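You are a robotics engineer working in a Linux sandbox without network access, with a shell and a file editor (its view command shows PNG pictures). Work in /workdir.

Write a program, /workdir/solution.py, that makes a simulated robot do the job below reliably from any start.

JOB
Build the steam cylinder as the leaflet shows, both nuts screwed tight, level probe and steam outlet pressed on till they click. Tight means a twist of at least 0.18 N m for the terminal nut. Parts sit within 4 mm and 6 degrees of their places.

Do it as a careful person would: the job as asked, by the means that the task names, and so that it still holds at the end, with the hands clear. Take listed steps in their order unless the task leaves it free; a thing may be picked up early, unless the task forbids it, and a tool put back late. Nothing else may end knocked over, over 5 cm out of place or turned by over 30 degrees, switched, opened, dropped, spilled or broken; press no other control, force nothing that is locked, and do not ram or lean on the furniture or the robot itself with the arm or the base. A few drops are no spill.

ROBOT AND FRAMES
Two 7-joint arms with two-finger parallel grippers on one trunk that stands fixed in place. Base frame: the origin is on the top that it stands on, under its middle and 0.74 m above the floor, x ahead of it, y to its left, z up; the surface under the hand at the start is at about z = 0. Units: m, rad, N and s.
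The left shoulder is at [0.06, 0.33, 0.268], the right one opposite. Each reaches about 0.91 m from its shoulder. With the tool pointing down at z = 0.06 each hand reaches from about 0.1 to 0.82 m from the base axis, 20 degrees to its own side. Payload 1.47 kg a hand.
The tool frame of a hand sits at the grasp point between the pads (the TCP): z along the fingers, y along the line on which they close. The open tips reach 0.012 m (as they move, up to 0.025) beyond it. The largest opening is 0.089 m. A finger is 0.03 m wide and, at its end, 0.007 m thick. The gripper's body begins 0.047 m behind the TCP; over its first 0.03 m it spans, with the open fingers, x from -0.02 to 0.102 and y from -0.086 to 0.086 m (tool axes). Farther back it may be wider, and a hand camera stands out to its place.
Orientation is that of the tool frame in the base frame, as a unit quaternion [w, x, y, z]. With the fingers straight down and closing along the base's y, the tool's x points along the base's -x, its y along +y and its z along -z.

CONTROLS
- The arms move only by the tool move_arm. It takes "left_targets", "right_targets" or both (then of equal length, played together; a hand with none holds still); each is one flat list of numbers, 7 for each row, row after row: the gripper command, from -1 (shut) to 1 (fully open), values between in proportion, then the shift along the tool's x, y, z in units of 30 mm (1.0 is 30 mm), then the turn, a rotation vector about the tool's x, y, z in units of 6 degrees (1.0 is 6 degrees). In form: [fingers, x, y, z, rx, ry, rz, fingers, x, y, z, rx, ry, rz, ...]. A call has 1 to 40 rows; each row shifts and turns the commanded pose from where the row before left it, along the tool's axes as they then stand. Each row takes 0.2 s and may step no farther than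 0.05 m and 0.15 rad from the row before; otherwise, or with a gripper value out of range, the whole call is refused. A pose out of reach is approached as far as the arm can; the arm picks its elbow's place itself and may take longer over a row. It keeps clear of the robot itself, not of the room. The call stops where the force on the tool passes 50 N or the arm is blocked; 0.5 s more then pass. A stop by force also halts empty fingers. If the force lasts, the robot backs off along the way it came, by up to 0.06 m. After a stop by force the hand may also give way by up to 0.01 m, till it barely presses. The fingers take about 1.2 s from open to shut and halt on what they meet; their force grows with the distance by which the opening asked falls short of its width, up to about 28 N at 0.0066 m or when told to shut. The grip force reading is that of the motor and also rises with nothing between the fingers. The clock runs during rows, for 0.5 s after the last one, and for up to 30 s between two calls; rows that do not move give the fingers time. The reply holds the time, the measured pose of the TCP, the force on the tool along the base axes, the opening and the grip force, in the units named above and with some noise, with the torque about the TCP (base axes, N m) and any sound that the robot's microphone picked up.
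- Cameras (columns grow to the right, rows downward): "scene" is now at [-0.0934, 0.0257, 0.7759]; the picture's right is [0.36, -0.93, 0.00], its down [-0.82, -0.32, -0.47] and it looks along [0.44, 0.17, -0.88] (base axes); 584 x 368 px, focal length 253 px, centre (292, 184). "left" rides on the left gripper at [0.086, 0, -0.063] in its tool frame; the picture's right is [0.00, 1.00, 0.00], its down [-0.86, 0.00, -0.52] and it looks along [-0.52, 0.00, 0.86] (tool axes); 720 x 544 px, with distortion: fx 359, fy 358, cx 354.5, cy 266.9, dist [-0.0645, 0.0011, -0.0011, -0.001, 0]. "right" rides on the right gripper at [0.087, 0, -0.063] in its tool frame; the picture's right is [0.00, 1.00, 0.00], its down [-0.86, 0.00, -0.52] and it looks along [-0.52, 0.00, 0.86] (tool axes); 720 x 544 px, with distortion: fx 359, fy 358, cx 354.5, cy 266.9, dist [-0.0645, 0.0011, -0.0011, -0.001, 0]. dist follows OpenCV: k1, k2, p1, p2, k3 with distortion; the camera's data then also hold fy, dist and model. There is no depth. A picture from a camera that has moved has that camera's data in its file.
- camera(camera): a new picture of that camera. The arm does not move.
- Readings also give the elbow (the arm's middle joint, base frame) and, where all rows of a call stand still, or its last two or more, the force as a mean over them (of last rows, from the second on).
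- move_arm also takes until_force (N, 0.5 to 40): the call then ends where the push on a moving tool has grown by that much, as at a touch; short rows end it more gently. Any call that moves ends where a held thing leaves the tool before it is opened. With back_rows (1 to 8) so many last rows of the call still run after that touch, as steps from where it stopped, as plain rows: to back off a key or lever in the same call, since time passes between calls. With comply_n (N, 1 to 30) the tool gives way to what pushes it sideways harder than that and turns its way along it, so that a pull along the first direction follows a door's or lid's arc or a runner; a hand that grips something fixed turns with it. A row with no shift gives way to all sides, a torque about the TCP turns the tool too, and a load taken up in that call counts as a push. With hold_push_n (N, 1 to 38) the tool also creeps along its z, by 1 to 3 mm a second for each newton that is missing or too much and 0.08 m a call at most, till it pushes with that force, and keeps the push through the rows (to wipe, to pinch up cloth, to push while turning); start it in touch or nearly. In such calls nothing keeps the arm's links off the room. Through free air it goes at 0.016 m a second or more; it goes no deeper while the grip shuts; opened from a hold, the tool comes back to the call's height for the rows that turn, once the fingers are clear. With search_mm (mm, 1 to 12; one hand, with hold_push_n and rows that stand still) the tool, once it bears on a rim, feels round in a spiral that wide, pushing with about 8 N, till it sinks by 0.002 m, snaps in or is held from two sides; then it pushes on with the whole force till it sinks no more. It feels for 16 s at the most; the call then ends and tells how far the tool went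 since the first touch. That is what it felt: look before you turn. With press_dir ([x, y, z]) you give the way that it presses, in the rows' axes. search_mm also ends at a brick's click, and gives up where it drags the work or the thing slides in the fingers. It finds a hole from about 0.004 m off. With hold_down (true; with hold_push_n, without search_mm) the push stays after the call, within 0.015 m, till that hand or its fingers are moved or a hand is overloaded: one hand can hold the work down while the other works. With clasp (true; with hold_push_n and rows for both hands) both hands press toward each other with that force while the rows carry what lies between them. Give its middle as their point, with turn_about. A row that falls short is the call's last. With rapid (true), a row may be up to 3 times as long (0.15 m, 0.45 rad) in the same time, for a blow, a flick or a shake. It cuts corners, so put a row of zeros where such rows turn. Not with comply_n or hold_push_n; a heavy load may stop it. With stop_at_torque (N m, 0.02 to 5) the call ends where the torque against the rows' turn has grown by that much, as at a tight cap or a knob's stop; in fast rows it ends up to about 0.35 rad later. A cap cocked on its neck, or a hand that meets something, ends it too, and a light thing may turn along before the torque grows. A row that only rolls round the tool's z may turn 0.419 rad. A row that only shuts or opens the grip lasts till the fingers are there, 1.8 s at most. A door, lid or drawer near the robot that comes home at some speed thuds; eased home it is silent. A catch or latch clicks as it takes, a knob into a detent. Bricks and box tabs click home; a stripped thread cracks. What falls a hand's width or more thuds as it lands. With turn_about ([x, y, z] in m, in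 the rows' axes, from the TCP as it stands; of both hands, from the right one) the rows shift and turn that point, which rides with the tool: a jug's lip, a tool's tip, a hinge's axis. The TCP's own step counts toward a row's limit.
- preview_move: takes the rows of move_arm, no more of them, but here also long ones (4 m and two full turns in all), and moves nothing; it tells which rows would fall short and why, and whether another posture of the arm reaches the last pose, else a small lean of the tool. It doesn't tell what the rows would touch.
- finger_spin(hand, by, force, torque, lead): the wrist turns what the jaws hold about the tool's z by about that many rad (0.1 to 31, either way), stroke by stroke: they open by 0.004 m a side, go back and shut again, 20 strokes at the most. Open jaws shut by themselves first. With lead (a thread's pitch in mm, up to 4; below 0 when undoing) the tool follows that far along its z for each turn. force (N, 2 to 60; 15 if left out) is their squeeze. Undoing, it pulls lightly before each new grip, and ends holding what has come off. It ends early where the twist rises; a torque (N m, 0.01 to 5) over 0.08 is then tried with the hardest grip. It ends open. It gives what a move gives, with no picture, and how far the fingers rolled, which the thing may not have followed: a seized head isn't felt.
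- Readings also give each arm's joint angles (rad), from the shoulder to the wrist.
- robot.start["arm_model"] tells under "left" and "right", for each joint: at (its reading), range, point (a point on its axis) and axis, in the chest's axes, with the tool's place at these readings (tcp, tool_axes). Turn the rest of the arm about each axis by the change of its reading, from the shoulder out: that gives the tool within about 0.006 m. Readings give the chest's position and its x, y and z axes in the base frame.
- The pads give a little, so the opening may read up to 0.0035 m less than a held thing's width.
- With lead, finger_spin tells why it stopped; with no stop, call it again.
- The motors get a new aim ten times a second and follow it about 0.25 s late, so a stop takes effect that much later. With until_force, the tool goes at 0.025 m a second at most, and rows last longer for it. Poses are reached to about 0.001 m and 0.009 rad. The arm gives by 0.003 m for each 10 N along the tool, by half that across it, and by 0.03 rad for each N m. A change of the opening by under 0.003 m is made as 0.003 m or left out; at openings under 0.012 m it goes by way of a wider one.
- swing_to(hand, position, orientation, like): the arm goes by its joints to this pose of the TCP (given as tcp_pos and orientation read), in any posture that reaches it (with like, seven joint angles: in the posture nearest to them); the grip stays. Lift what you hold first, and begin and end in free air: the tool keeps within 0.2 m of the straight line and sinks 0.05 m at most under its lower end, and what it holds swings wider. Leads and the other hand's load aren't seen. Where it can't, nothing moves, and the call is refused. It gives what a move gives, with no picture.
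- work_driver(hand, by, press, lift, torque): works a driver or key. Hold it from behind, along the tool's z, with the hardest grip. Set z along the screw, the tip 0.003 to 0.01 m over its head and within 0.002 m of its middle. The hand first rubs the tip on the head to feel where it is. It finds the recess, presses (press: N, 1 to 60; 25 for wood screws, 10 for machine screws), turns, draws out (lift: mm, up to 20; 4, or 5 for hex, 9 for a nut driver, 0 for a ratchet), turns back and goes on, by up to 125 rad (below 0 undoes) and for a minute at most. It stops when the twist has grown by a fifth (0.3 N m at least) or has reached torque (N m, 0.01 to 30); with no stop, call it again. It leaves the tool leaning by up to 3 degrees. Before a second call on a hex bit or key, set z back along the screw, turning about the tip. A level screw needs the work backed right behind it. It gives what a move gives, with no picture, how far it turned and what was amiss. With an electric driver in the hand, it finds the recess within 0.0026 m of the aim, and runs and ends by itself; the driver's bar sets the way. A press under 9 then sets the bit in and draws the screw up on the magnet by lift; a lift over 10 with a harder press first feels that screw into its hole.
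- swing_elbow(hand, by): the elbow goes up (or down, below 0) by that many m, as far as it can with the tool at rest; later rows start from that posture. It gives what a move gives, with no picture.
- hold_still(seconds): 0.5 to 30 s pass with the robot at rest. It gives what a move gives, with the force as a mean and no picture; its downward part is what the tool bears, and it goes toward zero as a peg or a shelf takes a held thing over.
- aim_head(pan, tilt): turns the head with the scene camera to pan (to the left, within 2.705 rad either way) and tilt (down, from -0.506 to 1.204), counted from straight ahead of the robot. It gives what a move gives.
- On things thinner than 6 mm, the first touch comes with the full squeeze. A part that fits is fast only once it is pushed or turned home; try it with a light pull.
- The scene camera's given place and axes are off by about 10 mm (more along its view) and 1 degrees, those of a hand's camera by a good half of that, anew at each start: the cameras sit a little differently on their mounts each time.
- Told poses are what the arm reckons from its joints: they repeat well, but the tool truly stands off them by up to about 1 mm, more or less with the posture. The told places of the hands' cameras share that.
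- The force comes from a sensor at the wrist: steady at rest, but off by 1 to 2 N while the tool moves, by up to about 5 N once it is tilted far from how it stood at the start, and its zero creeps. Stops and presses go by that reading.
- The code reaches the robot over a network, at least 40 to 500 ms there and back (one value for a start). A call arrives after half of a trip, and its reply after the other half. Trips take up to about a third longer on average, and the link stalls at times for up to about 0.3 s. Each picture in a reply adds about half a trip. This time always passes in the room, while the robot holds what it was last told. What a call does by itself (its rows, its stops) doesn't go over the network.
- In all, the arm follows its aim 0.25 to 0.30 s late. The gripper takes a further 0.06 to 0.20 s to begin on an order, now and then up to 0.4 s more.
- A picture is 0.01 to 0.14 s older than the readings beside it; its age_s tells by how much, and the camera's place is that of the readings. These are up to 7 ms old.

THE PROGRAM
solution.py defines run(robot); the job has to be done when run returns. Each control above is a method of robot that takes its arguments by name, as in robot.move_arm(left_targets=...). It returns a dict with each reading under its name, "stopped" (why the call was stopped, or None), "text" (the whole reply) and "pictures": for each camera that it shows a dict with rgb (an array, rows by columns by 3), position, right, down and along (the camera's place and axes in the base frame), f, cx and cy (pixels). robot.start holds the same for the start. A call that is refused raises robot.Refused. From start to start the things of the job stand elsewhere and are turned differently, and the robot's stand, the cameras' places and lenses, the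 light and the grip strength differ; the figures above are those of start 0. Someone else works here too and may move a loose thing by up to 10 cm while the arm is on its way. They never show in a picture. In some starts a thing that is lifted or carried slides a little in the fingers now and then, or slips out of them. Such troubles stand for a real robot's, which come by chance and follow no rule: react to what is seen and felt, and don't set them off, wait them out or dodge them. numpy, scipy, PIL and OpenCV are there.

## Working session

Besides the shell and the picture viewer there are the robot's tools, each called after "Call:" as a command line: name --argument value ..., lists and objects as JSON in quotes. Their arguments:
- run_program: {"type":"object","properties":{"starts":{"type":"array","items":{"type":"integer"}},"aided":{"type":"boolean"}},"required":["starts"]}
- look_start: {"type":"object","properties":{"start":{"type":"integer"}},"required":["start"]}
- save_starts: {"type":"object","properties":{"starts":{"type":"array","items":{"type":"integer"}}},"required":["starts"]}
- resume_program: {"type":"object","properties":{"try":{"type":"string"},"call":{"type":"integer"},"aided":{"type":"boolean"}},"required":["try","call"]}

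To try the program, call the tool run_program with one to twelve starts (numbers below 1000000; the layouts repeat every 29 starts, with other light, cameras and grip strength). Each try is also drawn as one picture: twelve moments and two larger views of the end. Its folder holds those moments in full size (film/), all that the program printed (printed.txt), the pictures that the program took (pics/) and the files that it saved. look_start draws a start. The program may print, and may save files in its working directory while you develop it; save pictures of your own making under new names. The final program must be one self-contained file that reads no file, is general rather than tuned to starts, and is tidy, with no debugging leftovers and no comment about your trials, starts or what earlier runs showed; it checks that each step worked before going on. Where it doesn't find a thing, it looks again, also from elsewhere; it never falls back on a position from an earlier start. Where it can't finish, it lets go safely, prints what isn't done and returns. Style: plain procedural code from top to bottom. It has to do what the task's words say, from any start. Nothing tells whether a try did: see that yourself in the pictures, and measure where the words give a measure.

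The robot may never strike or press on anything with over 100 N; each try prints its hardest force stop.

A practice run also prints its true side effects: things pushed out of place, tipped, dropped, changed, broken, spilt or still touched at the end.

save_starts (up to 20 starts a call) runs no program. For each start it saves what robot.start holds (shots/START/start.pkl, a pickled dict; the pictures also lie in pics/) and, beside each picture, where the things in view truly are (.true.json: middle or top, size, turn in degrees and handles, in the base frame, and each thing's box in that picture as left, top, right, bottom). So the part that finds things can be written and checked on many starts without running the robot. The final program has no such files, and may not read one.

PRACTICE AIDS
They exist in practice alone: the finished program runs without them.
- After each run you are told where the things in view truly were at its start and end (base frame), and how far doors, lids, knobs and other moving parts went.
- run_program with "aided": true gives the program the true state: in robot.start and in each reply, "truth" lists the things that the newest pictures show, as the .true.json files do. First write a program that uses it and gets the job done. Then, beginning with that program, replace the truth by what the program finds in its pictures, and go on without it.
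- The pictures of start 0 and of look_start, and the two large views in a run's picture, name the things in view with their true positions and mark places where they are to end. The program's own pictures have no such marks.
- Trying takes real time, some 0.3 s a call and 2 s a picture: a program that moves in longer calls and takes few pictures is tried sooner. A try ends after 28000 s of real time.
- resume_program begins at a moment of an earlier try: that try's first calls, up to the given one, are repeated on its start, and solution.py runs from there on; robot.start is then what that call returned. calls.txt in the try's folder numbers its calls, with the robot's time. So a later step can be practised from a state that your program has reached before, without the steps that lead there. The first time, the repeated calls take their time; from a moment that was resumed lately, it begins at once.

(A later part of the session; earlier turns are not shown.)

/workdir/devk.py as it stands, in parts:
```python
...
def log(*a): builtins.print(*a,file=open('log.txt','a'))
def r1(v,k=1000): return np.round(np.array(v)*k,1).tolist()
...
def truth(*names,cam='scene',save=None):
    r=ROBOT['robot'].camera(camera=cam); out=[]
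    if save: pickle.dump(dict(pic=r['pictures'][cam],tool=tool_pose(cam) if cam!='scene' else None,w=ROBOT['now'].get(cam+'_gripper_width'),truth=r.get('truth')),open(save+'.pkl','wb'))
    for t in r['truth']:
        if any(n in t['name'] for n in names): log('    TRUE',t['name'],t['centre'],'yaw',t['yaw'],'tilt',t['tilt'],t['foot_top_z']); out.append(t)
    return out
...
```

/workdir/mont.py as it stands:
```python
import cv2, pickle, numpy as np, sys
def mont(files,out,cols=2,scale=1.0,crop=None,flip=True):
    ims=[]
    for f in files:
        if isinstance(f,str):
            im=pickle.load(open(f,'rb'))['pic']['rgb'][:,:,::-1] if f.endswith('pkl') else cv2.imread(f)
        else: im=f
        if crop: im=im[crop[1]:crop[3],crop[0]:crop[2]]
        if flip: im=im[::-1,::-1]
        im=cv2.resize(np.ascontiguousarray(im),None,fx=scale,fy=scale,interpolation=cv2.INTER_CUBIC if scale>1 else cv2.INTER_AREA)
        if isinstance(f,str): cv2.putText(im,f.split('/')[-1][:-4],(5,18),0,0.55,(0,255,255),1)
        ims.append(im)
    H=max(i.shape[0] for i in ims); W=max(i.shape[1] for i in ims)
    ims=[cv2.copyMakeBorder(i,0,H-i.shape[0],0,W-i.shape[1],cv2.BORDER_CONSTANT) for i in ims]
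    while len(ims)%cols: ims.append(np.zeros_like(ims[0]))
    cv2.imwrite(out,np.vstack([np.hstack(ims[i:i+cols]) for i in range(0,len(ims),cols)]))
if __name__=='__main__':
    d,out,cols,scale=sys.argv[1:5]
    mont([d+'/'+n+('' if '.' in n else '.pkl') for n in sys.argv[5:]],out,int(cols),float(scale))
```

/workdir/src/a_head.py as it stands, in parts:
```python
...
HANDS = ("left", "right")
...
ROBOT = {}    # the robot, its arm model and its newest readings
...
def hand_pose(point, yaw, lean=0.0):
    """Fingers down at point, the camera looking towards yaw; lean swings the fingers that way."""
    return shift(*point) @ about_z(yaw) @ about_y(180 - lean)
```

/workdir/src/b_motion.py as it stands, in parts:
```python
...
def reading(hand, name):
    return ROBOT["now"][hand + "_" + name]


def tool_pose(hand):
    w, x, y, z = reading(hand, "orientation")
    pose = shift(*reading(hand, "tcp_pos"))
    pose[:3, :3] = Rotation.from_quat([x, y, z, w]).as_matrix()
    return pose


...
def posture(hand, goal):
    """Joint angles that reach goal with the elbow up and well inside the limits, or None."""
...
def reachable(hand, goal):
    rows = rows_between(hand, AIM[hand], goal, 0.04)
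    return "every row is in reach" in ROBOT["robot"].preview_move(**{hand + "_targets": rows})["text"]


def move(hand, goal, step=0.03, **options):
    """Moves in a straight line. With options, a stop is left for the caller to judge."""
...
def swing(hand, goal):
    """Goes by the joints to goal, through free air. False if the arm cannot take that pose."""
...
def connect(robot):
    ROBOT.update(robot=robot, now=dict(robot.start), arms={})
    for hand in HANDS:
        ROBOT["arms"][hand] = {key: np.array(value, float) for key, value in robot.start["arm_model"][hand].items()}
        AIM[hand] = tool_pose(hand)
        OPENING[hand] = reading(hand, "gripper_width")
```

Call:
resume_program --try "015_start0" --call 221 --aided true

```text
start 0: the program ran to its end; ended at 591 s after 75 calls; force stops 0; side effects: none; picture: runs/016_start0/film.png
truly, at the start (base frame, m): tall strainer middle [0.457, -0.158, 0.066], turned 125.0 degrees; electrode middle [0.43, 0.018, 0.092], turned -90.0 degrees; electrode middle [0.43, -0.047, 0.092], turned -90.0 degrees; spacer bar middle [0.225, 0.18, 0.027], turned -90.0 degrees; rim gasket middle [0.27, 0.37, 0.025], turned -90.0 degrees; cylinder lid middle [0.44, 0.37, 0.024], turned -90.0 degrees; sealing washer middle [0.32, 0.02, 0.024], turned -90.0 degrees; sealing washer middle [0.32, -0.04, 0.024], turned -90.0 degrees; terminal nut middle [0.197, 0.081, 0.019], turned -178.0 degrees; terminal nut middle [0.278, -0.028, 0.019], turned -131.0 degrees; level probe middle [0.197, -0.082, 0.02], turned 41.0 degrees; steam outlet middle [0.209, -0.143, 0.027], turned 124.0 degrees; cylinder shell middle [0.355, 0.18, 0.081], turned -90.0 degrees; cylinder kit board middle [0.355, 0.18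, 0.024], turned -90.0 degrees; blue work t-shirt middle [0.358, -0.358, 0.048], its own corners (two of the hem, then the upper outer ends) [[0.349, -0.265, 0.009], [0.377, -0.369, 0.006], [0.228, -0.278, 0.016], [0.417, -0.289, 0.005]], the middle of its top edge [0.325, -0.467, 0.009], 12% lying open; cylinder leaflet middle [0.642, 0.385, 0.133], turned -90.0 degrees
truly, at the end (base frame, m): electrode middle [0.356, 0.231, 0.104], turned -90.0 degrees; electrode middle [0.356, 0.131, 0.104], turned -90.0 degrees; cylinder lid middle [0.356, 0.181, 0.154], turned -90.0 degrees; sealing washer middle [0.356, 0.231, 0.165], turned -90.0 degrees; sealing washer middle [0.356, 0.131, 0.164], turned -90.0 degrees; terminal nut middle [0.197, 0.081, 0.019], turned -178.0 degrees; terminal nut middle [0.356, 0.131, 0.174], turned -134.0 degrees; level probe middle [0.308, 0.181, 0.15], turned -168.0 degrees; steam outlet middle [0.356, 0.181, 0.173], turned 90.0 degrees; cylinder shell middle [0.356, 0.181, 0.081], turned -90.0 degrees; cylinder kit board middle [0.355, 0.18, 0.024], turned -90.0 degrees; red plug middle [0.224, 0.638, 0.007], turned -90.0 degrees; red lead middle [0.381, 0.65, 0.003]; red plug middle [0.224, 0.662, 0.007], turned -90.0 degrees; yellow plug middle [0.224, 0.685, 0.007], turned -90.0 degrees; yellow lead middle [0.381, 0.698, 0.003]
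```

```bash
cd /workdir && cat runs/016_start0/log.txt | cut -c1-190 | sed 's/ q \[[^]]*\]//'; python3 mont.py runs/016_start0 v/a.png 3 0.6 probe_in p1 p4 p5 p8 outlet_in
```

```text
 479.9 swing True r p [307.3, 180.1, 270.7] e [0.3, 0.1, -0.3] F [-0.7, -0.6, 0.2] w 0.0295 
 484.6 touch r p [307.6, 180.2, 224.6] e [0.6, 0.2, 0.0] F [-0.1, 0.5, 0.6] w 0.0 stopped in row 4 (right hand): TOUCH
    TRUE level probe [0.307, 0.18, 0.172] yaw -169.0 tilt 1 [0.144, 0.2]
 486.6 push r p [307.3, 180.7, 224.5] e [0.3, 0.7, 2.9] F [-0.2, -0.1, 4.3] w 0.0 
 488.1 push r p [307.3, 180.9, 223.5] e [0.3, 0.9, 4.9] F [-0.2, -0.2, 6.9] w 0.0 
 489.8 push r p [307.5, 181.0, 222.8] e [0.5, 1.0, 7.2] F [-0.4, -0.5, 9.4] w 0.0 
 491.3 push r p [307.6, 180.7, 217.3] e [0.6, 0.7, 4.7] F [-0.2, -0.7, 6.9] w 0.0 
 492.9 push r p [307.7, 181.5, 217.0] e [0.7, 1.5, 7.4] F [-0.8, -1.9, 11.1] w 0.0 
 494.5 push r p [307.9, 181.6, 216.3] e [0.9, 1.6, 9.7] F [-1.4, -2.2, 14.6] w 0.0 
 496.1 push r p [307.8, 181.9, 216.1] e [0.8, 1.9, 12.5] F [-1.3, -4.0, 18.1] w 0.0 
 497.7 push r p [307.9, 182.1, 215.8] e [0.9, 2.1, 15.2] F [-2.4, -5.9, 22.5] w 0.0 
 499.3 push r p [308.2, 181.9, 214.9] e [1.2, 1.9, 17.3] F [-2.7, -6.0, 26.3] w 0.0 
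 500.9 push r p [308.3, 182.0, 214.5] e [1.3, 2.0, 19.9] F [-3.7, -8.4, 30.7] w 0.0 
 502.5 push r p [307.9, 181.2, 202.8] e [0.9, 1.2, 11.2] F [-3.1, -6.7, 19.6] w 0.0 heard: snap
 504.2 push r p [308.1, 181.4, 202.8] e [1.1, 1.4, 14.2] F [-3.9, -8.7, 24.3] w 0.0 
 505.8 push r p [308.2, 181.7, 202.8] e [1.2, 1.7, 17.2] F [-3.7, -9.5, 28.1] w 0.0 
 507.4 push r p [308.2, 181.8, 202.6] e [1.2, 1.8, 20.0] F [-5.0, -12.6, 34.0] w 0.0 
    TRUE level probe [0.308, 0.182, 0.15] yaw -169.0 tilt 2 [0.122, 0.178]
    TRUE level probe [0.308, 0.181, 0.15] yaw -169.0 tilt 1 [0.122, 0.178]
 514.7 swing True r p [208.8, -142.8, 276.8] e [-0.2, 0.2, -0.2] F [-0.3, 0.2, 0.3] w 0.05 
    TRUE steam outlet [0.209, -0.143, 0.027] yaw 124.0 tilt 101 [0.007, 0.047]
 520.5 grip r p [208.7, -143.4, 41.0] e [-0.3, -0.4, 0.0] F [-0.4, 0.0, 0.8] w 0.0335 
    TRUE steam outlet [0.209, -0.143, 0.027] yaw 124.0 tilt 101 [0.007, 0.047]
 524.6 swing True r p [461.1, -190.5, 176.7] e [1.1, -0.5, -0.3] F [-0.3, 0.2, 0.2] w 0.0335 
 528.1 set r p [460.1, -190.3, 40.9] e [0.1, -0.3, 0.0] F [-0.5, 0.2, 0.9] w 0.0335 stopped in row 6 (right hand): TOUCH
    TRUE steam outlet [0.46, -0.19, 0.027] yaw 138.0 tilt 101 [0.007, 0.047]
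 536.3 swing True r p [481.3, -166.8, 188.3] e [0.2, -0.3, 0.0] F [-1.2, -1.1, -1.2] w 0.05 
    TRUE steam outlet [0.46, -0.19, 0.027] yaw 138.0 tilt 101 [0.007, 0.047]
 542.7 at r p [482.0, -165.9, 39.0] e [0.6, 0.5, 0.4] F [-1.4, -1.0, -1.0] w 0.05 
 544.6 grip r p [481.9, -165.9, 38.8] e [0.5, 0.5, 0.2] F [-1.2, -1.0, -0.8] w 0.0227 
    TRUE steam outlet [0.46, -0.19, 0.027] yaw 138.0 tilt 101 [0.007, 0.047]
[[-0.839 -0.     0.545  0.338]
 [ 0.     1.     0.     0.18 ]
 [-0.545  0.    -0.839  0.227]
 [ 0.     0.     0.     1.   ]]
 556.3 over r p [337.9, 179.8, 226.8] e [-0.0, -0.2, -0.0] F [-0.8, 0.0, 1.2] w 0.0227 
    TRUE cylinder lid [0.356, 0.18, 0.154] yaw -90.0 tilt 0 [0.142, 0.166]
    TRUE steam outlet [0.356, 0.179, 0.197] yaw 90.0 tilt 0 [0.174, 0.221]
 559.1 in r p [337.5, 180.3, 203.6] e [-0.4, 0.3, 0.0] F [-0.6, 0.3, 2.2] w 0.0227 stopped in row 8 (right hand): TOUCH
    TRUE steam outlet [0.355, 0.18, 0.174] yaw 90.0 tilt 0 [0.151, 0.197]
 561.1 open r p [337.5, 180.3, 203.6] e [-0.4, 0.3, 0.0] F [-0.5, 0.3, 1.5] w 0.04 
    TRUE steam outlet [0.355, 0.18, 0.174] yaw 90.0 tilt 0 [0.151, 0.197]
    TRUE steam outlet [0.355, 0.18, 0.174] yaw 90.0 tilt 0 [0.151, 0.197]
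 565.1 swing True r p [354.5, 180.3, 266.5] e [-0.5, 0.3, -0.5] F [-0.2, 0.1, 0.7] w 0.04 
 569.4 touch r p [354.7, 180.4, 222.2] e [-0.3, 0.4, 0.0] F [-0.5, 0.3, 1.2] w 0.0 stopped in row 4 (right hand): TOUCH
    TRUE steam outlet [0.355, 0.18, 0.174] yaw 90.0 tilt 0 [0.151, 0.197]
 571.5 push r p [354.8, 180.6, 222.0] e [-0.2, 0.6, 2.8] F [-0.9, -0.5, 5.0] w 0.0 
 573.1 push r p [355.0, 180.8, 222.0] e [0.0, 0.8, 5.8] F [-2.0, -0.9, 8.9] w 0.0 
 574.7 push r p [354.9, 181.1, 221.7] e [-0.1, 1.1, 8.5] F [-1.8, -1.7, 12.7] w 0.0 
 576.3 push r p [355.1, 181.9, 221.8] e [0.1, 1.9, 11.6] F [-3.1, -2.9, 17.9] w 0.0 
 577.9 push r p [355.1, 182.5, 221.9] e [0.1, 2.5, 14.7] F [-3.4, -3.2, 21.6] w 0.0 
 579.5 push r p [355.5, 183.3, 221.3] e [0.5, 3.3, 17.1] F [-3.5, -3.0, 25.0] w 0.0 
 581.1 push r p [355.5, 184.1, 221.2] e [0.5, 4.1, 20.0] F [-4.2, -3.3, 29.0] w 0.0 
 582.7 push r p [355.1, 182.7, 220.7] e [0.1, 2.7, 22.5] F [-7.2, -8.8, 33.5] w 0.0 heard: snap
 584.3 push r p [355.2, 182.9, 220.7] e [0.2, 2.9, 25.5] F [-8.2, -10.5, 37.2] w 0.0 
 585.9 push r p [355.3, 183.1, 220.6] e [0.3, 3.1, 28.4] F [-9.2, -12.5, 41.4] w 0.0 
    TRUE steam outlet [0.356, 0.182, 0.173] yaw 90.0 tilt 3 [0.149, 0.197]
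    TRUE steam outlet [0.356, 0.181, 0.173] yaw 90.0 tilt 0 [0.15, 0.196]
```

View /workdir/v/a.png

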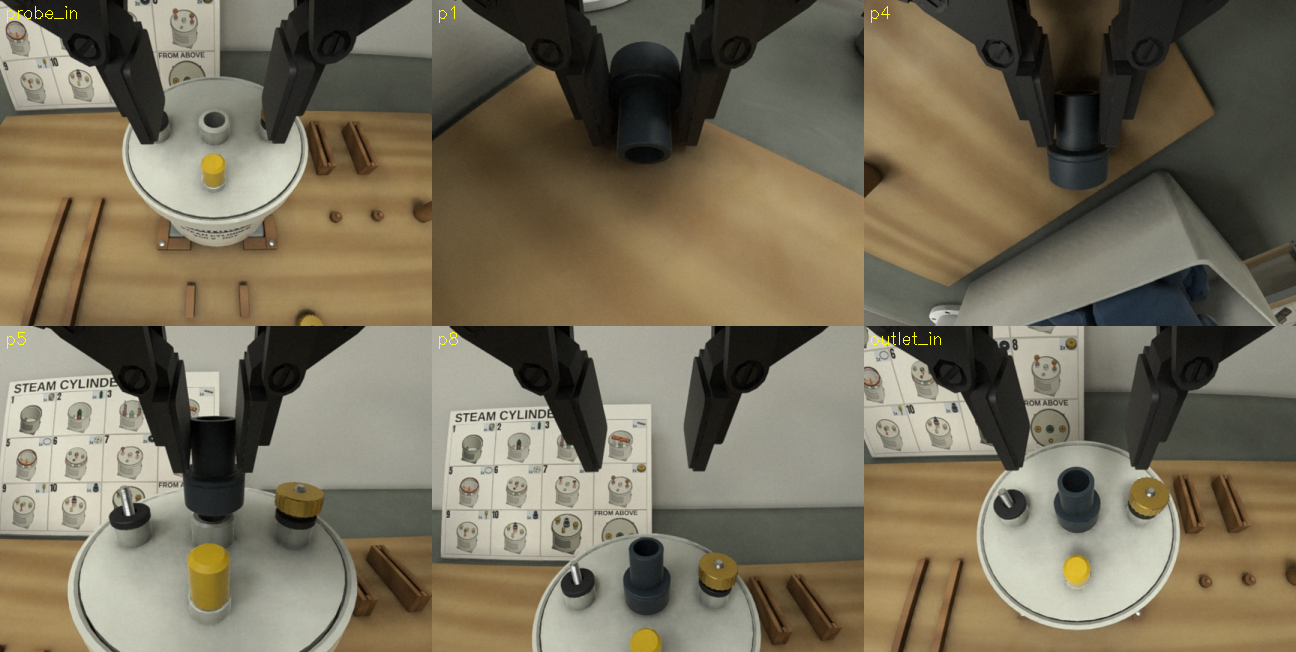

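```bash
cd /workdir
cat > solution.py <<'EOF'
for f in ('src/a_head.py','src/b_motion.py','devk.py'): exec(open('/workdir/'+f).read())
PARK={'left':(.3,.55,.33),'right':(.3,-.52,.33)}
def go(h,p,yaw,lean=0,tag='swing'):
    ok=swing(h,hand_pose(p,yaw,lean))
    if not ok: log('refused',h,r1(p),yaw,lean,posture(h,hand_pose(p,yaw,lean)) is not None)
    return ok
ALL={}
def shot(h,name):
    r=ROBOT['robot'].camera(camera=h)
    pickle.dump(dict(pic=r['pictures'][h],hand=h,tool=tool_pose(h),w=reading(h,'gripper_width'),truth=r.get('truth')),open(name+'.pkl','wb'))
    for t in r['truth']: ALL[(t['name'],tuple(np.round(t['centre'],2)))]=t
def of(n): return [np.array(t['centre']) for k,t in ALL.items() if n in k[0]]
def close(h,c,z,name,n=2):
    k=0
    for yaw in (180,90,-90,0):
        if k>=n: break
        if posture(h,hand_pose([c[0],c[1],z],yaw)) is None or not go(h,[c[0],c[1],.28],yaw): continue
        g=hand_pose([c[0],c[1],z],yaw)
        if not reachable(h,g): log('no reach',name,h,yaw); continue
        move(h,g); shot(h,'%s_%d'%(name,k)); k+=1; move(h,hand_pose([c[0],c[1],.28],yaw))
    return k
def run(robot):
    connect(robot); L,R=HANDS
    go(R,PARK[R],180)
    for k,y in enumerate((.26,.12)): go(L,[.36,y,.31],0,-20); shot(L,'sv%d'%k)
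    s=of('shell')[0]
    for k,yaw in enumerate((0,90,180,270)): go(L,[s[0],s[1],.27],yaw); shot(L,'calL%d'%k)
    close(L,of('lid')[0],.16,'lid',1); close(L,of('gasket')[0]+[.05,.05,0],.16,'gasket',1)
    go(L,PARK[L],180)
    for k,y in enumerate((-.22,-.04)): go(R,[.36,y,.31],0,-20); shot(R,'sv%d'%(k+2))
    for k,yaw in enumerate((0,-90,180,90)): go(R,[s[0],s[1],.27],yaw); shot(R,'calR%d'%k)
    close(R,of('bar')[0]+[0,-.04,0],.18,'bar',1); close(R,of('electrode')[0],.22,'electrode',1); close(R,of('washer')[0],.15,'washer',1); close(R,of('strainer')[0],.2,'strainer',1)
    todo=[]
    for n in ('nut','probe','outlet'):
        for i,c in enumerate(of(n)):
            z=.15 if np.linalg.norm((c-s)[:2])>.15 else .18
            if not close(R,c,z,n+str(i)): todo.append((c,z,n+str(i)))
    go(R,PARK[R],180)
    for t in todo: close(L,*t)
    pickle.dump(list(ALL.values()),open('all.pkl','wb'))
EOF
```

```text
(no output)
```

Call:
run_program --starts '[30,33,36,40,45,54,44,39]' --aided true

```text
start 30: the program ran to its end; ended at 122 s after 97 calls; force stops 0; side effects: none; picture: runs/017_start30/film.png
truly, at the start (base frame, m): tall strainer middle [0.459, 0.012, 0.066], turned 2.0 degrees; electrode middle [0.43, -0.032, 0.092], turned -90.0 degrees; electrode middle [0.43, -0.097, 0.092], turned -90.0 degrees; spacer bar middle [0.225, 0.13, 0.027], turned -90.0 degrees; rim gasket middle [0.27, 0.32, 0.025], turned -90.0 degrees; cylinder lid middle [0.44, 0.32, 0.024], turned -90.0 degrees; sealing washer middle [0.32, -0.03, 0.024], turned -90.0 degrees; sealing washer middle [0.32, -0.09, 0.024], turned -90.0 degrees; terminal nut middle [0.286, -0.208, 0.019], turned -99.0 degrees; terminal nut middle [0.174, 0.098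, 0.013], turned 75.0 degrees; level probe middle [0.291, -0.264, 0.02], turned 64.0 degrees; steam outlet middle [0.195, -0.13, 0.027], turned -143.0 degrees; cylinder shell middle [0.355, 0.13, 0.081], turned -90.0 degrees; cylinder kit board middle [0.355, 0.13, 0.024], turned -90.0 degrees; cylinder leaflet middle [0.637, 0.345, 0.133], turned -90.0 degrees; red lead middle [0.381, 0.6, 0.003]
truly, at the end (base frame, m): tall strainer middle [0.459, 0.012, 0.066], turned 2.0 degrees; electrode middle [0.43, -0.032, 0.092], turned -90.0 degrees; electrode middle [0.43, -0.097, 0.092], turned -90.0 degrees; spacer bar middle [0.225, 0.13, 0.027], turned -90.0 degrees; rim gasket middle [0.27, 0.32, 0.025], turned -90.0 degrees; cylinder lid middle [0.44, 0.32, 0.024], turned -90.0 degrees; sealing washer middle [0.32, -0.03, 0.024], turned -90.0 degrees; sealing washer middle [0.32, -0.09, 0.024], turned -90.0 degrees; terminal nut middle [0.286, -0.208, 0.019], turned -99.0 degrees; terminal nut middle [0.174, 0.098, 0.013], turned 75.0 degrees; level probe middle [0.291, -0.264, 0.02], turned 64.0 degrees; steam outlet middle [0.195, -0.13, 0.027], turned -143.0 degrees; blue work t-shirt middle [0.358, -0.408, 0.048], its own corners (two of the hem, then the upper outer ends) [[0.349, -0.315, 0.009], [0.377, -0.419, 0.006], [0.228, -0.328, 0.016], [0.417, -0.339, 0.005]], the middle of its top edge [0.325, -0.517, 0.009], 12% lying open; white laundry tote middle [0.335, -0.416, 0.038], turned -180.0 degrees; red plug middle [0.224, 0.588, 0.007], turned -90.0 degrees; red plug middle [0.224, 0.612, 0.007], turned -90.0 degrees

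start 33: the program ran to its end; ended at 126 s after 97 calls; force stops 0; side effects: none; picture: runs/017_start33/film.png
truly, at the start (base frame, m): tall strainer middle [0.5, -0.022, 0.066], turned -155.0 degrees; electrode middle [0.43, 0.068, 0.092], turned -90.0 degrees; electrode middle [0.43, 0.003, 0.092], turned -90.0 degrees; spacer bar middle [0.225, 0.23, 0.027], turned -90.0 degrees; rim gasket middle [0.27, 0.42, 0.025], turned -90.0 degrees; cylinder lid middle [0.44, 0.42, 0.024], turned -90.0 degrees; sealing washer middle [0.32, 0.07, 0.024], turned -90.0 degrees; sealing washer middle [0.32, 0.01, 0.024], turned -90.0 degrees; terminal nut middle [0.212, 0.108, 0.019], turned -131.0 degrees; terminal nut middle [0.157, 0.004, 0.007], turned -44.0 degrees; level probe middle [0.295, -0.097, 0.02], turned 86.0 degrees; steam outlet middle [0.198, -0.057, 0.027], turned 62.0 degrees; cylinder shell middle [0.355, 0.23, 0.081], turned -90.0 degrees; cylinder leaflet middle [0.644, 0.403, 0.133], turned -89.0 degrees; cylinder kit board middle [0.355, 0.23, 0.024], turned -90.0 degrees
truly, at the end (base frame, m): tall strainer middle [0.5, -0.022, 0.066], turned -155.0 degrees; electrode middle [0.43, 0.068, 0.092], turned -90.0 degrees; electrode middle [0.43, 0.003, 0.092], turned -90.0 degrees; spacer bar middle [0.225, 0.23, 0.027], turned -90.0 degrees; rim gasket middle [0.27, 0.42, 0.025], turned -90.0 degrees; cylinder lid middle [0.44, 0.42, 0.024], turned -90.0 degrees; sealing washer middle [0.32, 0.07, 0.024], turned -90.0 degrees; sealing washer middle [0.32, 0.01, 0.024], turned -90.0 degrees; terminal nut middle [0.212, 0.108, 0.019], turned -131.0 degrees; terminal nut middle [0.157, 0.004, 0.007], turned -44.0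 degrees; level probe middle [0.295, -0.097, 0.02], turned 86.0 degrees; steam outlet middle [0.198, -0.057, 0.027], turned 62.0 degrees; blue work t-shirt middle [0.358, -0.308, 0.048], its own corners (two of the hem, then the upper outer ends) [[0.349, -0.215, 0.009], [0.377, -0.319, 0.006], [0.228, -0.228, 0.016], [0.417, -0.239, 0.005]], the middle of its top edge [0.325, -0.417, 0.009], 12% lying open; red plug middle [0.224, 0.688, 0.007], turned -90.0 degrees; red lead middle [0.381, 0.7, 0.003]; red plug middle [0.224, 0.712, 0.007], turned -90.0 degrees

start 36: the program ran to its end; ended at 125 s after 97 calls; force stops 0; side effects: none; picture: runs/017_start36/film.png
truly, at the start (base frame, m): tall strainer middle [0.581, 0.075, 0.015], turned -89.0 degrees; electrode middle [0.43, 0.018, 0.092], turned -90.0 degrees; electrode middle [0.43, -0.047, 0.092], turned -90.0 degrees; spacer bar middle [0.225, 0.18, 0.027], turned -90.0 degrees; rim gasket middle [0.27, 0.37, 0.025], turned -90.0 degrees; cylinder lid middle [0.44, 0.37, 0.024], turned -90.0 degrees; sealing washer middle [0.32, 0.02, 0.024], turned -90.0 degrees; sealing washer middle [0.32, -0.04, 0.024], turned -90.0 degrees; terminal nut middle [0.222, -0.161, 0.019], turned -97.0 degrees; terminal nut middle [0.283, -0.173, 0.019], turned -112.0 degrees; level probe middle [0.337, -0.078, 0.02], turned -61.0 degrees; steam outlet middle [0.225, 0.017, 0.027], turned -81.0 degrees; cylinder shell middle [0.355, 0.18, 0.081], turned -90.0 degrees; cylinder kit board middle [0.355, 0.18, 0.024], turned -90.0 degrees; cylinder leaflet middle [0.641, 0.367, 0.133], turned -91.0 degrees; blue work t-shirt middle [0.358, -0.358, 0.048], its own corners (two of the hem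, then the upper outer ends) [[0.349, -0.265, 0.009], [0.377, -0.368, 0.006], [0.228, -0.277, 0.016], [0.417, -0.289, 0.005]], the middle of its top edge [0.326, -0.467, 0.009], 12% lying open
truly, at the end (base frame, m): tall strainer middle [0.581, 0.075, 0.015], turned -89.0 degrees; electrode middle [0.43, 0.018, 0.092], turned -90.0 degrees; electrode middle [0.43, -0.047, 0.092], turned -90.0 degrees; spacer bar middle [0.225, 0.18, 0.027], turned -90.0 degrees; rim gasket middle [0.27, 0.37, 0.025], turned -90.0 degrees; cylinder lid middle [0.44, 0.37, 0.024], turned -90.0 degrees; sealing washer middle [0.32, 0.02, 0.024], turned -90.0 degrees; sealing washer middle [0.32, -0.04, 0.024], turned -90.0 degrees; terminal nut middle [0.222, -0.161, 0.019], turned -97.0 degrees; terminal nut middle [0.283, -0.173, 0.019], turned -112.0 degrees; level probe middle [0.337, -0.078, 0.02], turned -61.0 degrees; steam outlet middle [0.225, 0.017, 0.027], turned -81.0 degrees; blue work t-shirt middle [0.358, -0.358, 0.048], its own corners (two of the hem, then the upper outer ends) [[0.349, -0.265, 0.009], [0.377, -0.368, 0.006], [0.228, -0.277, 0.016], [0.417, -0.289, 0.005]], the middle of its top edge [0.326, -0.467, 0.009], 12% lying open; red plug middle [0.224, 0.638, 0.007], turned -90.0 degrees; white laundry tote middle [0.335, -0.366, 0.038], turned -180.0 degrees; red plug middle [0.224, 0.662, 0.007], turned -90.0 degrees

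start 40: the program ran to its end; ended at 111 s after 91 calls; force stops 0; side effects: none; picture: runs/017_start40/film.png
truly, at the start (base frame, m): tall strainer middle [0.52, -0.15, 0.066], turned -167.0 degrees; electrode middle [0.43, -0.082, 0.092], turned -90.0 degrees; electrode middle [0.43, -0.147, 0.092], turned -90.0 degrees; spacer bar middle [0.225, 0.08, 0.027], turned -90.0 degrees; rim gasket middle [0.27, 0.27, 0.025], turned -90.0 degrees; cylinder lid middle [0.44, 0.27, 0.024], turned -90.0 degrees; sealing washer middle [0.32, -0.08, 0.024], turned -90.0 degrees; sealing washer middle [0.32, -0.14, 0.024], turned -90.0 degrees; terminal nut middle [0.177, -0.273, 0.012], turned -62.0 degrees; terminal nut middle [0.207, -0.063, 0.019], turned -117.0 degrees; level probe middle [0.254, -0.308, 0.02], turned 15.0 degrees; steam outlet middle [0.245, -0.247, 0.027], turned 143.0 degrees; cylinder shell middle [0.355, 0.08, 0.081], turned -90.0 degrees; blue work t-shirt middle [0.358, -0.458, 0.048], its own corners (two of the hem, then the upper outer ends) [[0.349, -0.365, 0.009], [0.377, -0.468, 0.006], [0.228, -0.377, 0.016], [0.417, -0.389, 0.005]], the middle of its top edge [0.326, -0.567, 0.009], 12% lying open; cylinder kit board middle [0.355, 0.08, 0.024], turned -90.0 degrees; white laundry tote middle [0.335, -0.466, 0.038], turned -180.0 degrees
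truly, at the end (base frame, m): tall strainer middle [0.52, -0.15, 0.066], turned -167.0 degrees; electrode middle [0.43, -0.082, 0.092], turned -90.0 degrees; electrode middle [0.43, -0.147, 0.092], turned -90.0 degrees; spacer bar middle [0.225, 0.08, 0.027], turned -90.0 degrees; rim gasket middle [0.27, 0.27, 0.025], turned -90.0 degrees; cylinder lid middle [0.44, 0.27, 0.024], turned -90.0 degrees; sealing washer middle [0.32, -0.08, 0.024], turned -90.0 degrees; sealing washer middle [0.32, -0.14, 0.024], turned -90.0 degrees; terminal nut middle [0.177, -0.273, 0.012], turned -62.0 degrees; terminal nut middle [0.207, -0.063, 0.019], turned -117.0 degrees; level probe middle [0.254, -0.308, 0.02], turned 15.0 degrees; steam outlet middle [0.245, -0.247, 0.027], turned 143.0 degrees; blue work t-shirt middle [0.358, -0.458, 0.048], its own corners (two of the hem, then the upper outer ends) [[0.349, -0.365, 0.009], [0.377, -0.468, 0.006], [0.228, -0.377, 0.016], [0.417, -0.389, 0.005]], the middle of its top edge [0.326, -0.567, 0.009], 12% lying open; white laundry tote middle [0.335, -0.466, 0.038], turned -180.0 degrees; red plug middle [0.224, 0.538, 0.007], turned -90.0 degrees; red plug middle [0.224, 0.562, 0.007], turned -90.0 degrees

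start 45: the program ran to its end; ended at 122 s after 97 calls; force stops 0; side effects: none; picture: runs/017_start45/film.png
truly, at the start (base frame, m): tall strainer middle [0.465, -0.207, 0.066], turned 148.0 degrees; electrode middle [0.43, -0.032, 0.092], turned -90.0 degrees; electrode middle [0.43, -0.097, 0.092], turned -90.0 degrees; spacer bar middle [0.225, 0.13, 0.027], turned -90.0 degrees; rim gasket middle [0.27, 0.32, 0.025], turned -90.0 degrees; cylinder lid middle [0.44, 0.32, 0.024], turned -90.0 degrees; sealing washer middle [0.32, -0.03, 0.024], turned -90.0 degrees; sealing washer middle [0.32, -0.09, 0.024], turned -90.0 degrees; terminal nut middle [0.293, 0.019, 0.019], turned -169.0 degrees; terminal nut middle [0.296, -0.222, 0.019], turned 105.0 degrees; level probe middle [0.181, -0.085, 0.014], turned -125.0 degrees; steam outlet middle [0.118, -0.053, 0.015], turned 81.0 degrees; cylinder shell middle [0.355, 0.13, 0.081], turned -90.0 degrees; cylinder kit board middle [0.355, 0.13, 0.024], turned -90.0 degrees; blue work t-shirt middle [0.358, -0.408, 0.048], its own corners (two of the hem, then the upper outer ends) [[0.349, -0.315, 0.009], [0.377, -0.418, 0.006], [0.228, -0.327, 0.016], [0.417, -0.339, 0.005]], the middle of its top edge [0.326, -0.517, 0.009], 12% lying open; white laundry tote middle [0.335, -0.416, 0.038], turned -180.0 degrees
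truly, at the end (base frame, m): tall strainer middle [0.465, -0.207, 0.066], turned 148.0 degrees; electrode middle [0.43, -0.032, 0.092], turned -90.0 degrees; electrode middle [0.43, -0.097, 0.092], turned -90.0 degrees; spacer bar middle [0.225, 0.13, 0.027], turned -90.0 degrees; rim gasket middle [0.27, 0.32, 0.025], turned -90.0 degrees; cylinder lid middle [0.44, 0.32, 0.024], turned -90.0 degrees; sealing washer middle [0.32, -0.03, 0.024], turned -90.0 degrees; sealing washer middle [0.32, -0.09, 0.024], turned -90.0 degrees; terminal nut middle [0.293, 0.019, 0.019], turned -169.0 degrees; terminal nut middle [0.296, -0.222, 0.019], turned 105.0 degrees; level probe middle [0.181, -0.085, 0.014], turned -125.0 degrees; steam outlet middle [0.118, -0.053, 0.015], turned 81.0 degrees; blue work t-shirt middle [0.358, -0.408, 0.048], its own corners (two of the hem, then the upper outer ends) [[0.349, -0.315, 0.009], [0.377, -0.418, 0.006], [0.228, -0.327, 0.016], [0.417, -0.339, 0.005]], the middle of its top edge [0.326, -0.517, 0.009], 12% lying open; white laundry tote middle [0.335, -0.416, 0.038], turned -180.0 degrees; red plug middle [0.224, 0.588, 0.007], turned -90.0 degrees; red plug middle [0.224, 0.612, 0.007], turned -90.0 degrees

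start 54: the program ran to its end; ended at 120 s after 97 calls; force stops 0; side effects: none; picture: runs/017_start54/film.png
truly, at the start (base frame, m): tall strainer middle [0.473, -0.093, 0.066], turned -70.0 degrees; electrode middle [0.43, 0.018, 0.092], turned -90.0 degrees; electrode middle [0.43, -0.047, 0.092], turned -90.0 degrees; spacer bar middle [0.225, 0.18, 0.027], turned -90.0 degrees; rim gasket middle [0.27, 0.37, 0.025], turned -90.0 degrees; cylinder lid middle [0.449, 0.392, 0.024], turned -179.0 degrees; sealing washer middle [0.32, 0.02, 0.024], turned -90.0 degrees; sealing washer middle [0.32, -0.04, 0.024], turned -90.0 degrees; terminal nut middle [0.176, -0.115, 0.013], turned 94.0 degrees; terminal nut middle [0.249, -0.09, 0.019], turned -73.0 degrees; level probe middle [0.211, -0.032, 0.02], turned 0.0 degrees; steam outlet middle [0.26, 0.051, 0.027], turned -124.0 degrees; cylinder shell middle [0.355, 0.18, 0.081], turned -90.0 degrees; cylinder kit board middle [0.355, 0.18, 0.024], turned -90.0 degrees; cylinder leaflet middle [0.637, 0.395, 0.133], turned -90.0 degrees; blue work t-shirt middle [0.358, -0.358, 0.048], its own corners (two of the hem, then the upper outer ends) [[0.349, -0.265, 0.009], [0.377, -0.368, 0.006], [0.228, -0.277, 0.016], [0.417, -0.289, 0.005]], the middle of its top edge [0.326, -0.467, 0.009], 12% lying open
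truly, at the end (base frame, m): tall strainer middle [0.473, -0.093, 0.066], turned -70.0 degrees; electrode middle [0.43, 0.018, 0.092], turned -90.0 degrees; electrode middle [0.43, -0.047, 0.092], turned -90.0 degrees; spacer bar middle [0.225, 0.18, 0.027], turned -90.0 degrees; rim gasket middle [0.27, 0.37, 0.025], turned -90.0 degrees; cylinder lid middle [0.449, 0.392, 0.024], turned -179.0 degrees; sealing washer middle [0.32, 0.02, 0.024], turned -90.0 degrees; sealing washer middle [0.32, -0.04, 0.024], turned -90.0 degrees; terminal nut middle [0.176, -0.115, 0.013], turned 94.0 degrees; terminal nut middle [0.249, -0.09, 0.019], turned -73.0 degrees; level probe middle [0.211, -0.032, 0.02], turned 0.0 degrees; steam outlet middle [0.26, 0.051, 0.027], turned -124.0 degrees; blue work t-shirt middle [0.358, -0.358, 0.048], its own corners (two of the hem, then the upper outer ends) [[0.349, -0.265, 0.009], [0.377, -0.368, 0.006], [0.228, -0.277, 0.016], [0.417, -0.289, 0.005]], the middle of its top edge [0.326, -0.467, 0.009], 12% lying open; red plug middle [0.224, 0.638, 0.007], turned -90.0 degrees; white laundry tote middle [0.335, -0.366, 0.038], turned -180.0 degrees; red plug middle [0.224, 0.662, 0.007], turned -90.0 degrees

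start 44: the program ran to its end; ended at 141 s after 97 calls; force stops 0; side effects: none; picture: runs/017_start44/film.png
truly, at the start (base frame, m): tall strainer middle [0.347, -0.231, 0.066], turned 146.0 degrees; electrode middle [0.43, -0.032, 0.092], turned -90.0 degrees; electrode middle [0.43, -0.097, 0.092], turned -90.0 degrees; spacer bar middle [0.225, 0.13, 0.027], turned -90.0 degrees; rim gasket middle [0.27, 0.32, 0.025], turned -90.0 degrees; cylinder lid middle [0.44, 0.32, 0.024], turned -90.0 degrees; sealing washer middle [0.32, -0.03, 0.024], turned -90.0 degrees; sealing washer middle [0.32, -0.09, 0.024], turned -90.0 degrees; terminal nut middle [0.277, -0.068, 0.019], turned -54.0 degrees; terminal nut middle [0.208, 0.038, 0.019], turned -113.0 degrees; level probe middle [0.22, -0.067, 0.02], turned 47.0 degrees; steam outlet middle [0.179, -0.157, 0.022], turned -105.0 degrees; cylinder shell middle [0.355, 0.13, 0.081], turned -90.0 degrees; cylinder kit board middle [0.355, 0.13, 0.024], turned -90.0 degrees; blue work t-shirt middle [0.358, -0.408, 0.048], its own corners (two of the hem, then the upper outer ends) [[0.349, -0.315, 0.009], [0.377, -0.418, 0.006], [0.228, -0.327, 0.016], [0.417, -0.339, 0.005]], the middle of its top edge [0.326, -0.517, 0.009], 12% lying open; cylinder leaflet middle [0.639, 0.275, 0.133], turned -90.0 degrees
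truly, at the end (base frame, m): tall strainer middle [0.347, -0.231, 0.066], turned 146.0 degrees; electrode middle [0.43, -0.032, 0.092], turned -90.0 degrees; electrode middle [0.43, -0.097, 0.092], turned -90.0 degrees; spacer bar middle [0.225, 0.13, 0.027], turned -90.0 degrees; rim gasket middle [0.27, 0.32, 0.025], turned -90.0 degrees; cylinder lid middle [0.44, 0.32, 0.024], turned -90.0 degrees; sealing washer middle [0.32, -0.03, 0.024], turned -90.0 degrees; sealing washer middle [0.32, -0.09, 0.024], turned -90.0 degrees; terminal nut middle [0.277, -0.068, 0.019], turned -54.0 degrees; terminal nut middle [0.208, 0.038, 0.019], turned -113.0 degrees; level probe middle [0.22, -0.067, 0.02], turned 47.0 degrees; steam outlet middle [0.179, -0.157, 0.022], turned -105.0 degrees; blue work t-shirt middle [0.358, -0.408, 0.048], its own corners (two of the hem, then the upper outer ends) [[0.349, -0.315, 0.009], [0.377, -0.418, 0.006], [0.228, -0.327, 0.016], [0.417, -0.339, 0.005]], the middle of its top edge [0.326, -0.517, 0.009], 12% lying open; white laundry tote middle [0.335, -0.416, 0.038], turned -180.0 degrees; red plug middle [0.224, 0.588, 0.007], turned -90.0 degrees; red plug middle [0.224, 0.612, 0.007], turned -90.0 degrees

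start 39: the program ran to its end; ended at 123 s after 97 calls; force stops 0; side effects: none; picture: runs/017_start39/film.png
truly, at the start (base frame, m): tall strainer middle [0.499, -0.017, 0.066], turned -151.0 degrees; electrode middle [0.43, -0.082, 0.092], turned -90.0 degrees; electrode middle [0.43, -0.147, 0.092], turned -90.0 degrees; spacer bar middle [0.225, 0.08, 0.027], turned -90.0 degrees; rim gasket middle [0.27, 0.27, 0.025], turned -90.0 degrees; cylinder lid middle [0.44, 0.27, 0.024], turned -90.0 degrees; sealing washer middle [0.32, -0.08, 0.024], turned -90.0 degrees; sealing washer middle [0.32, -0.14, 0.024], turned -90.0 degrees; terminal nut middle [0.279, -0.235, 0.019], turned -163.0 degrees; terminal nut middle [0.307, -0.037, 0.019], turned -61.0 degrees; level probe middle [0.217, -0.294, 0.02], turned -2.0 degrees; steam outlet middle [0.132, -0.134, 0.015], turned -177.0 degrees; cylinder shell middle [0.355, 0.08, 0.081], turned -90.0 degrees; cylinder kit board middle [0.355, 0.08, 0.024], turned -90.0 degrees; blue work t-shirt middle [0.358, -0.458, 0.048], its own corners (two of the hem, then the upper outer ends) [[0.349, -0.365, 0.009], [0.377, -0.468, 0.006], [0.228, -0.377, 0.016], [0.417, -0.389, 0.005]], the middle of its top edge [0.326, -0.567, 0.009], 12% lying open; white laundry tote middle [0.335, -0.466, 0.038], turned -180.0 degrees
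truly, at the end (base frame, m): tall strainer middle [0.499, -0.017, 0.066], turned -151.0 degrees; electrode middle [0.43, -0.082, 0.092], turned -90.0 degrees; electrode middle [0.43, -0.147, 0.092], turned -90.0 degrees; spacer bar middle [0.225, 0.08, 0.027], turned -90.0 degrees; rim gasket middle [0.27, 0.27, 0.025], turned -90.0 degrees; sealing washer middle [0.32, -0.08, 0.024], turned -90.0 degrees; sealing washer middle [0.32, -0.14, 0.024], turned -90.0 degrees; terminal nut middle [0.279, -0.235, 0.019], turned -163.0 degrees; terminal nut middle [0.307, -0.037, 0.019], turned -61.0 degrees; level probe middle [0.217, -0.294, 0.02], turned -2.0 degrees; steam outlet middle [0.132, -0.134, 0.015], turned -177.0 degrees; blue work t-shirt middle [0.358, -0.458, 0.048], its own corners (two of the hem, then the upper outer ends) [[0.349, -0.365, 0.009], [0.377, -0.468, 0.006], [0.228, -0.377, 0.016], [0.417, -0.389, 0.005]], the middle of its top edge [0.326, -0.567, 0.009], 12% lying open; white laundry tote middle [0.335, -0.466, 0.038], turned -180.0 degrees
```

```bash
cd /workdir; for d in runs/017*; do echo $d; cat $d/log.txt; done
```

```text
runs/017_start30
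runs/017_start33
runs/017_start36
runs/017_start39
no reach probe0 left 90
no reach probe0 left -90
refused left [217.0, -294.0, 280.0] 0 0 True
runs/017_start40
refused left [177.0, -273.0, 280.0] 180 0 True
refused left [177.0, -273.0, 280.0] 90 0 True
refused left [177.0, -273.0, 280.0] -90 0 True
refused left [177.0, -273.0, 280.0] 0 0 True
runs/017_start44
runs/017_start45
runs/017_start54cat: runs/017_start30/log.txt: No such file or directory
cat: runs/017_start33/log.txt: No such file or directory
cat: runs/017_start36/log.txt: No such file or directory
cat: runs/017_start44/log.txt: No such file or directory
cat: runs/017_start45/log.txt: No such file or directory
cat: runs/017_start54/log.txt: No such file or directory
```

```bash
cd /workdir
python3 mont.py runs/017_start40 v/a.png 3 0.75 sv0 sv1 sv3 sv2 calL1 calR2
```

```text
(no output)
```

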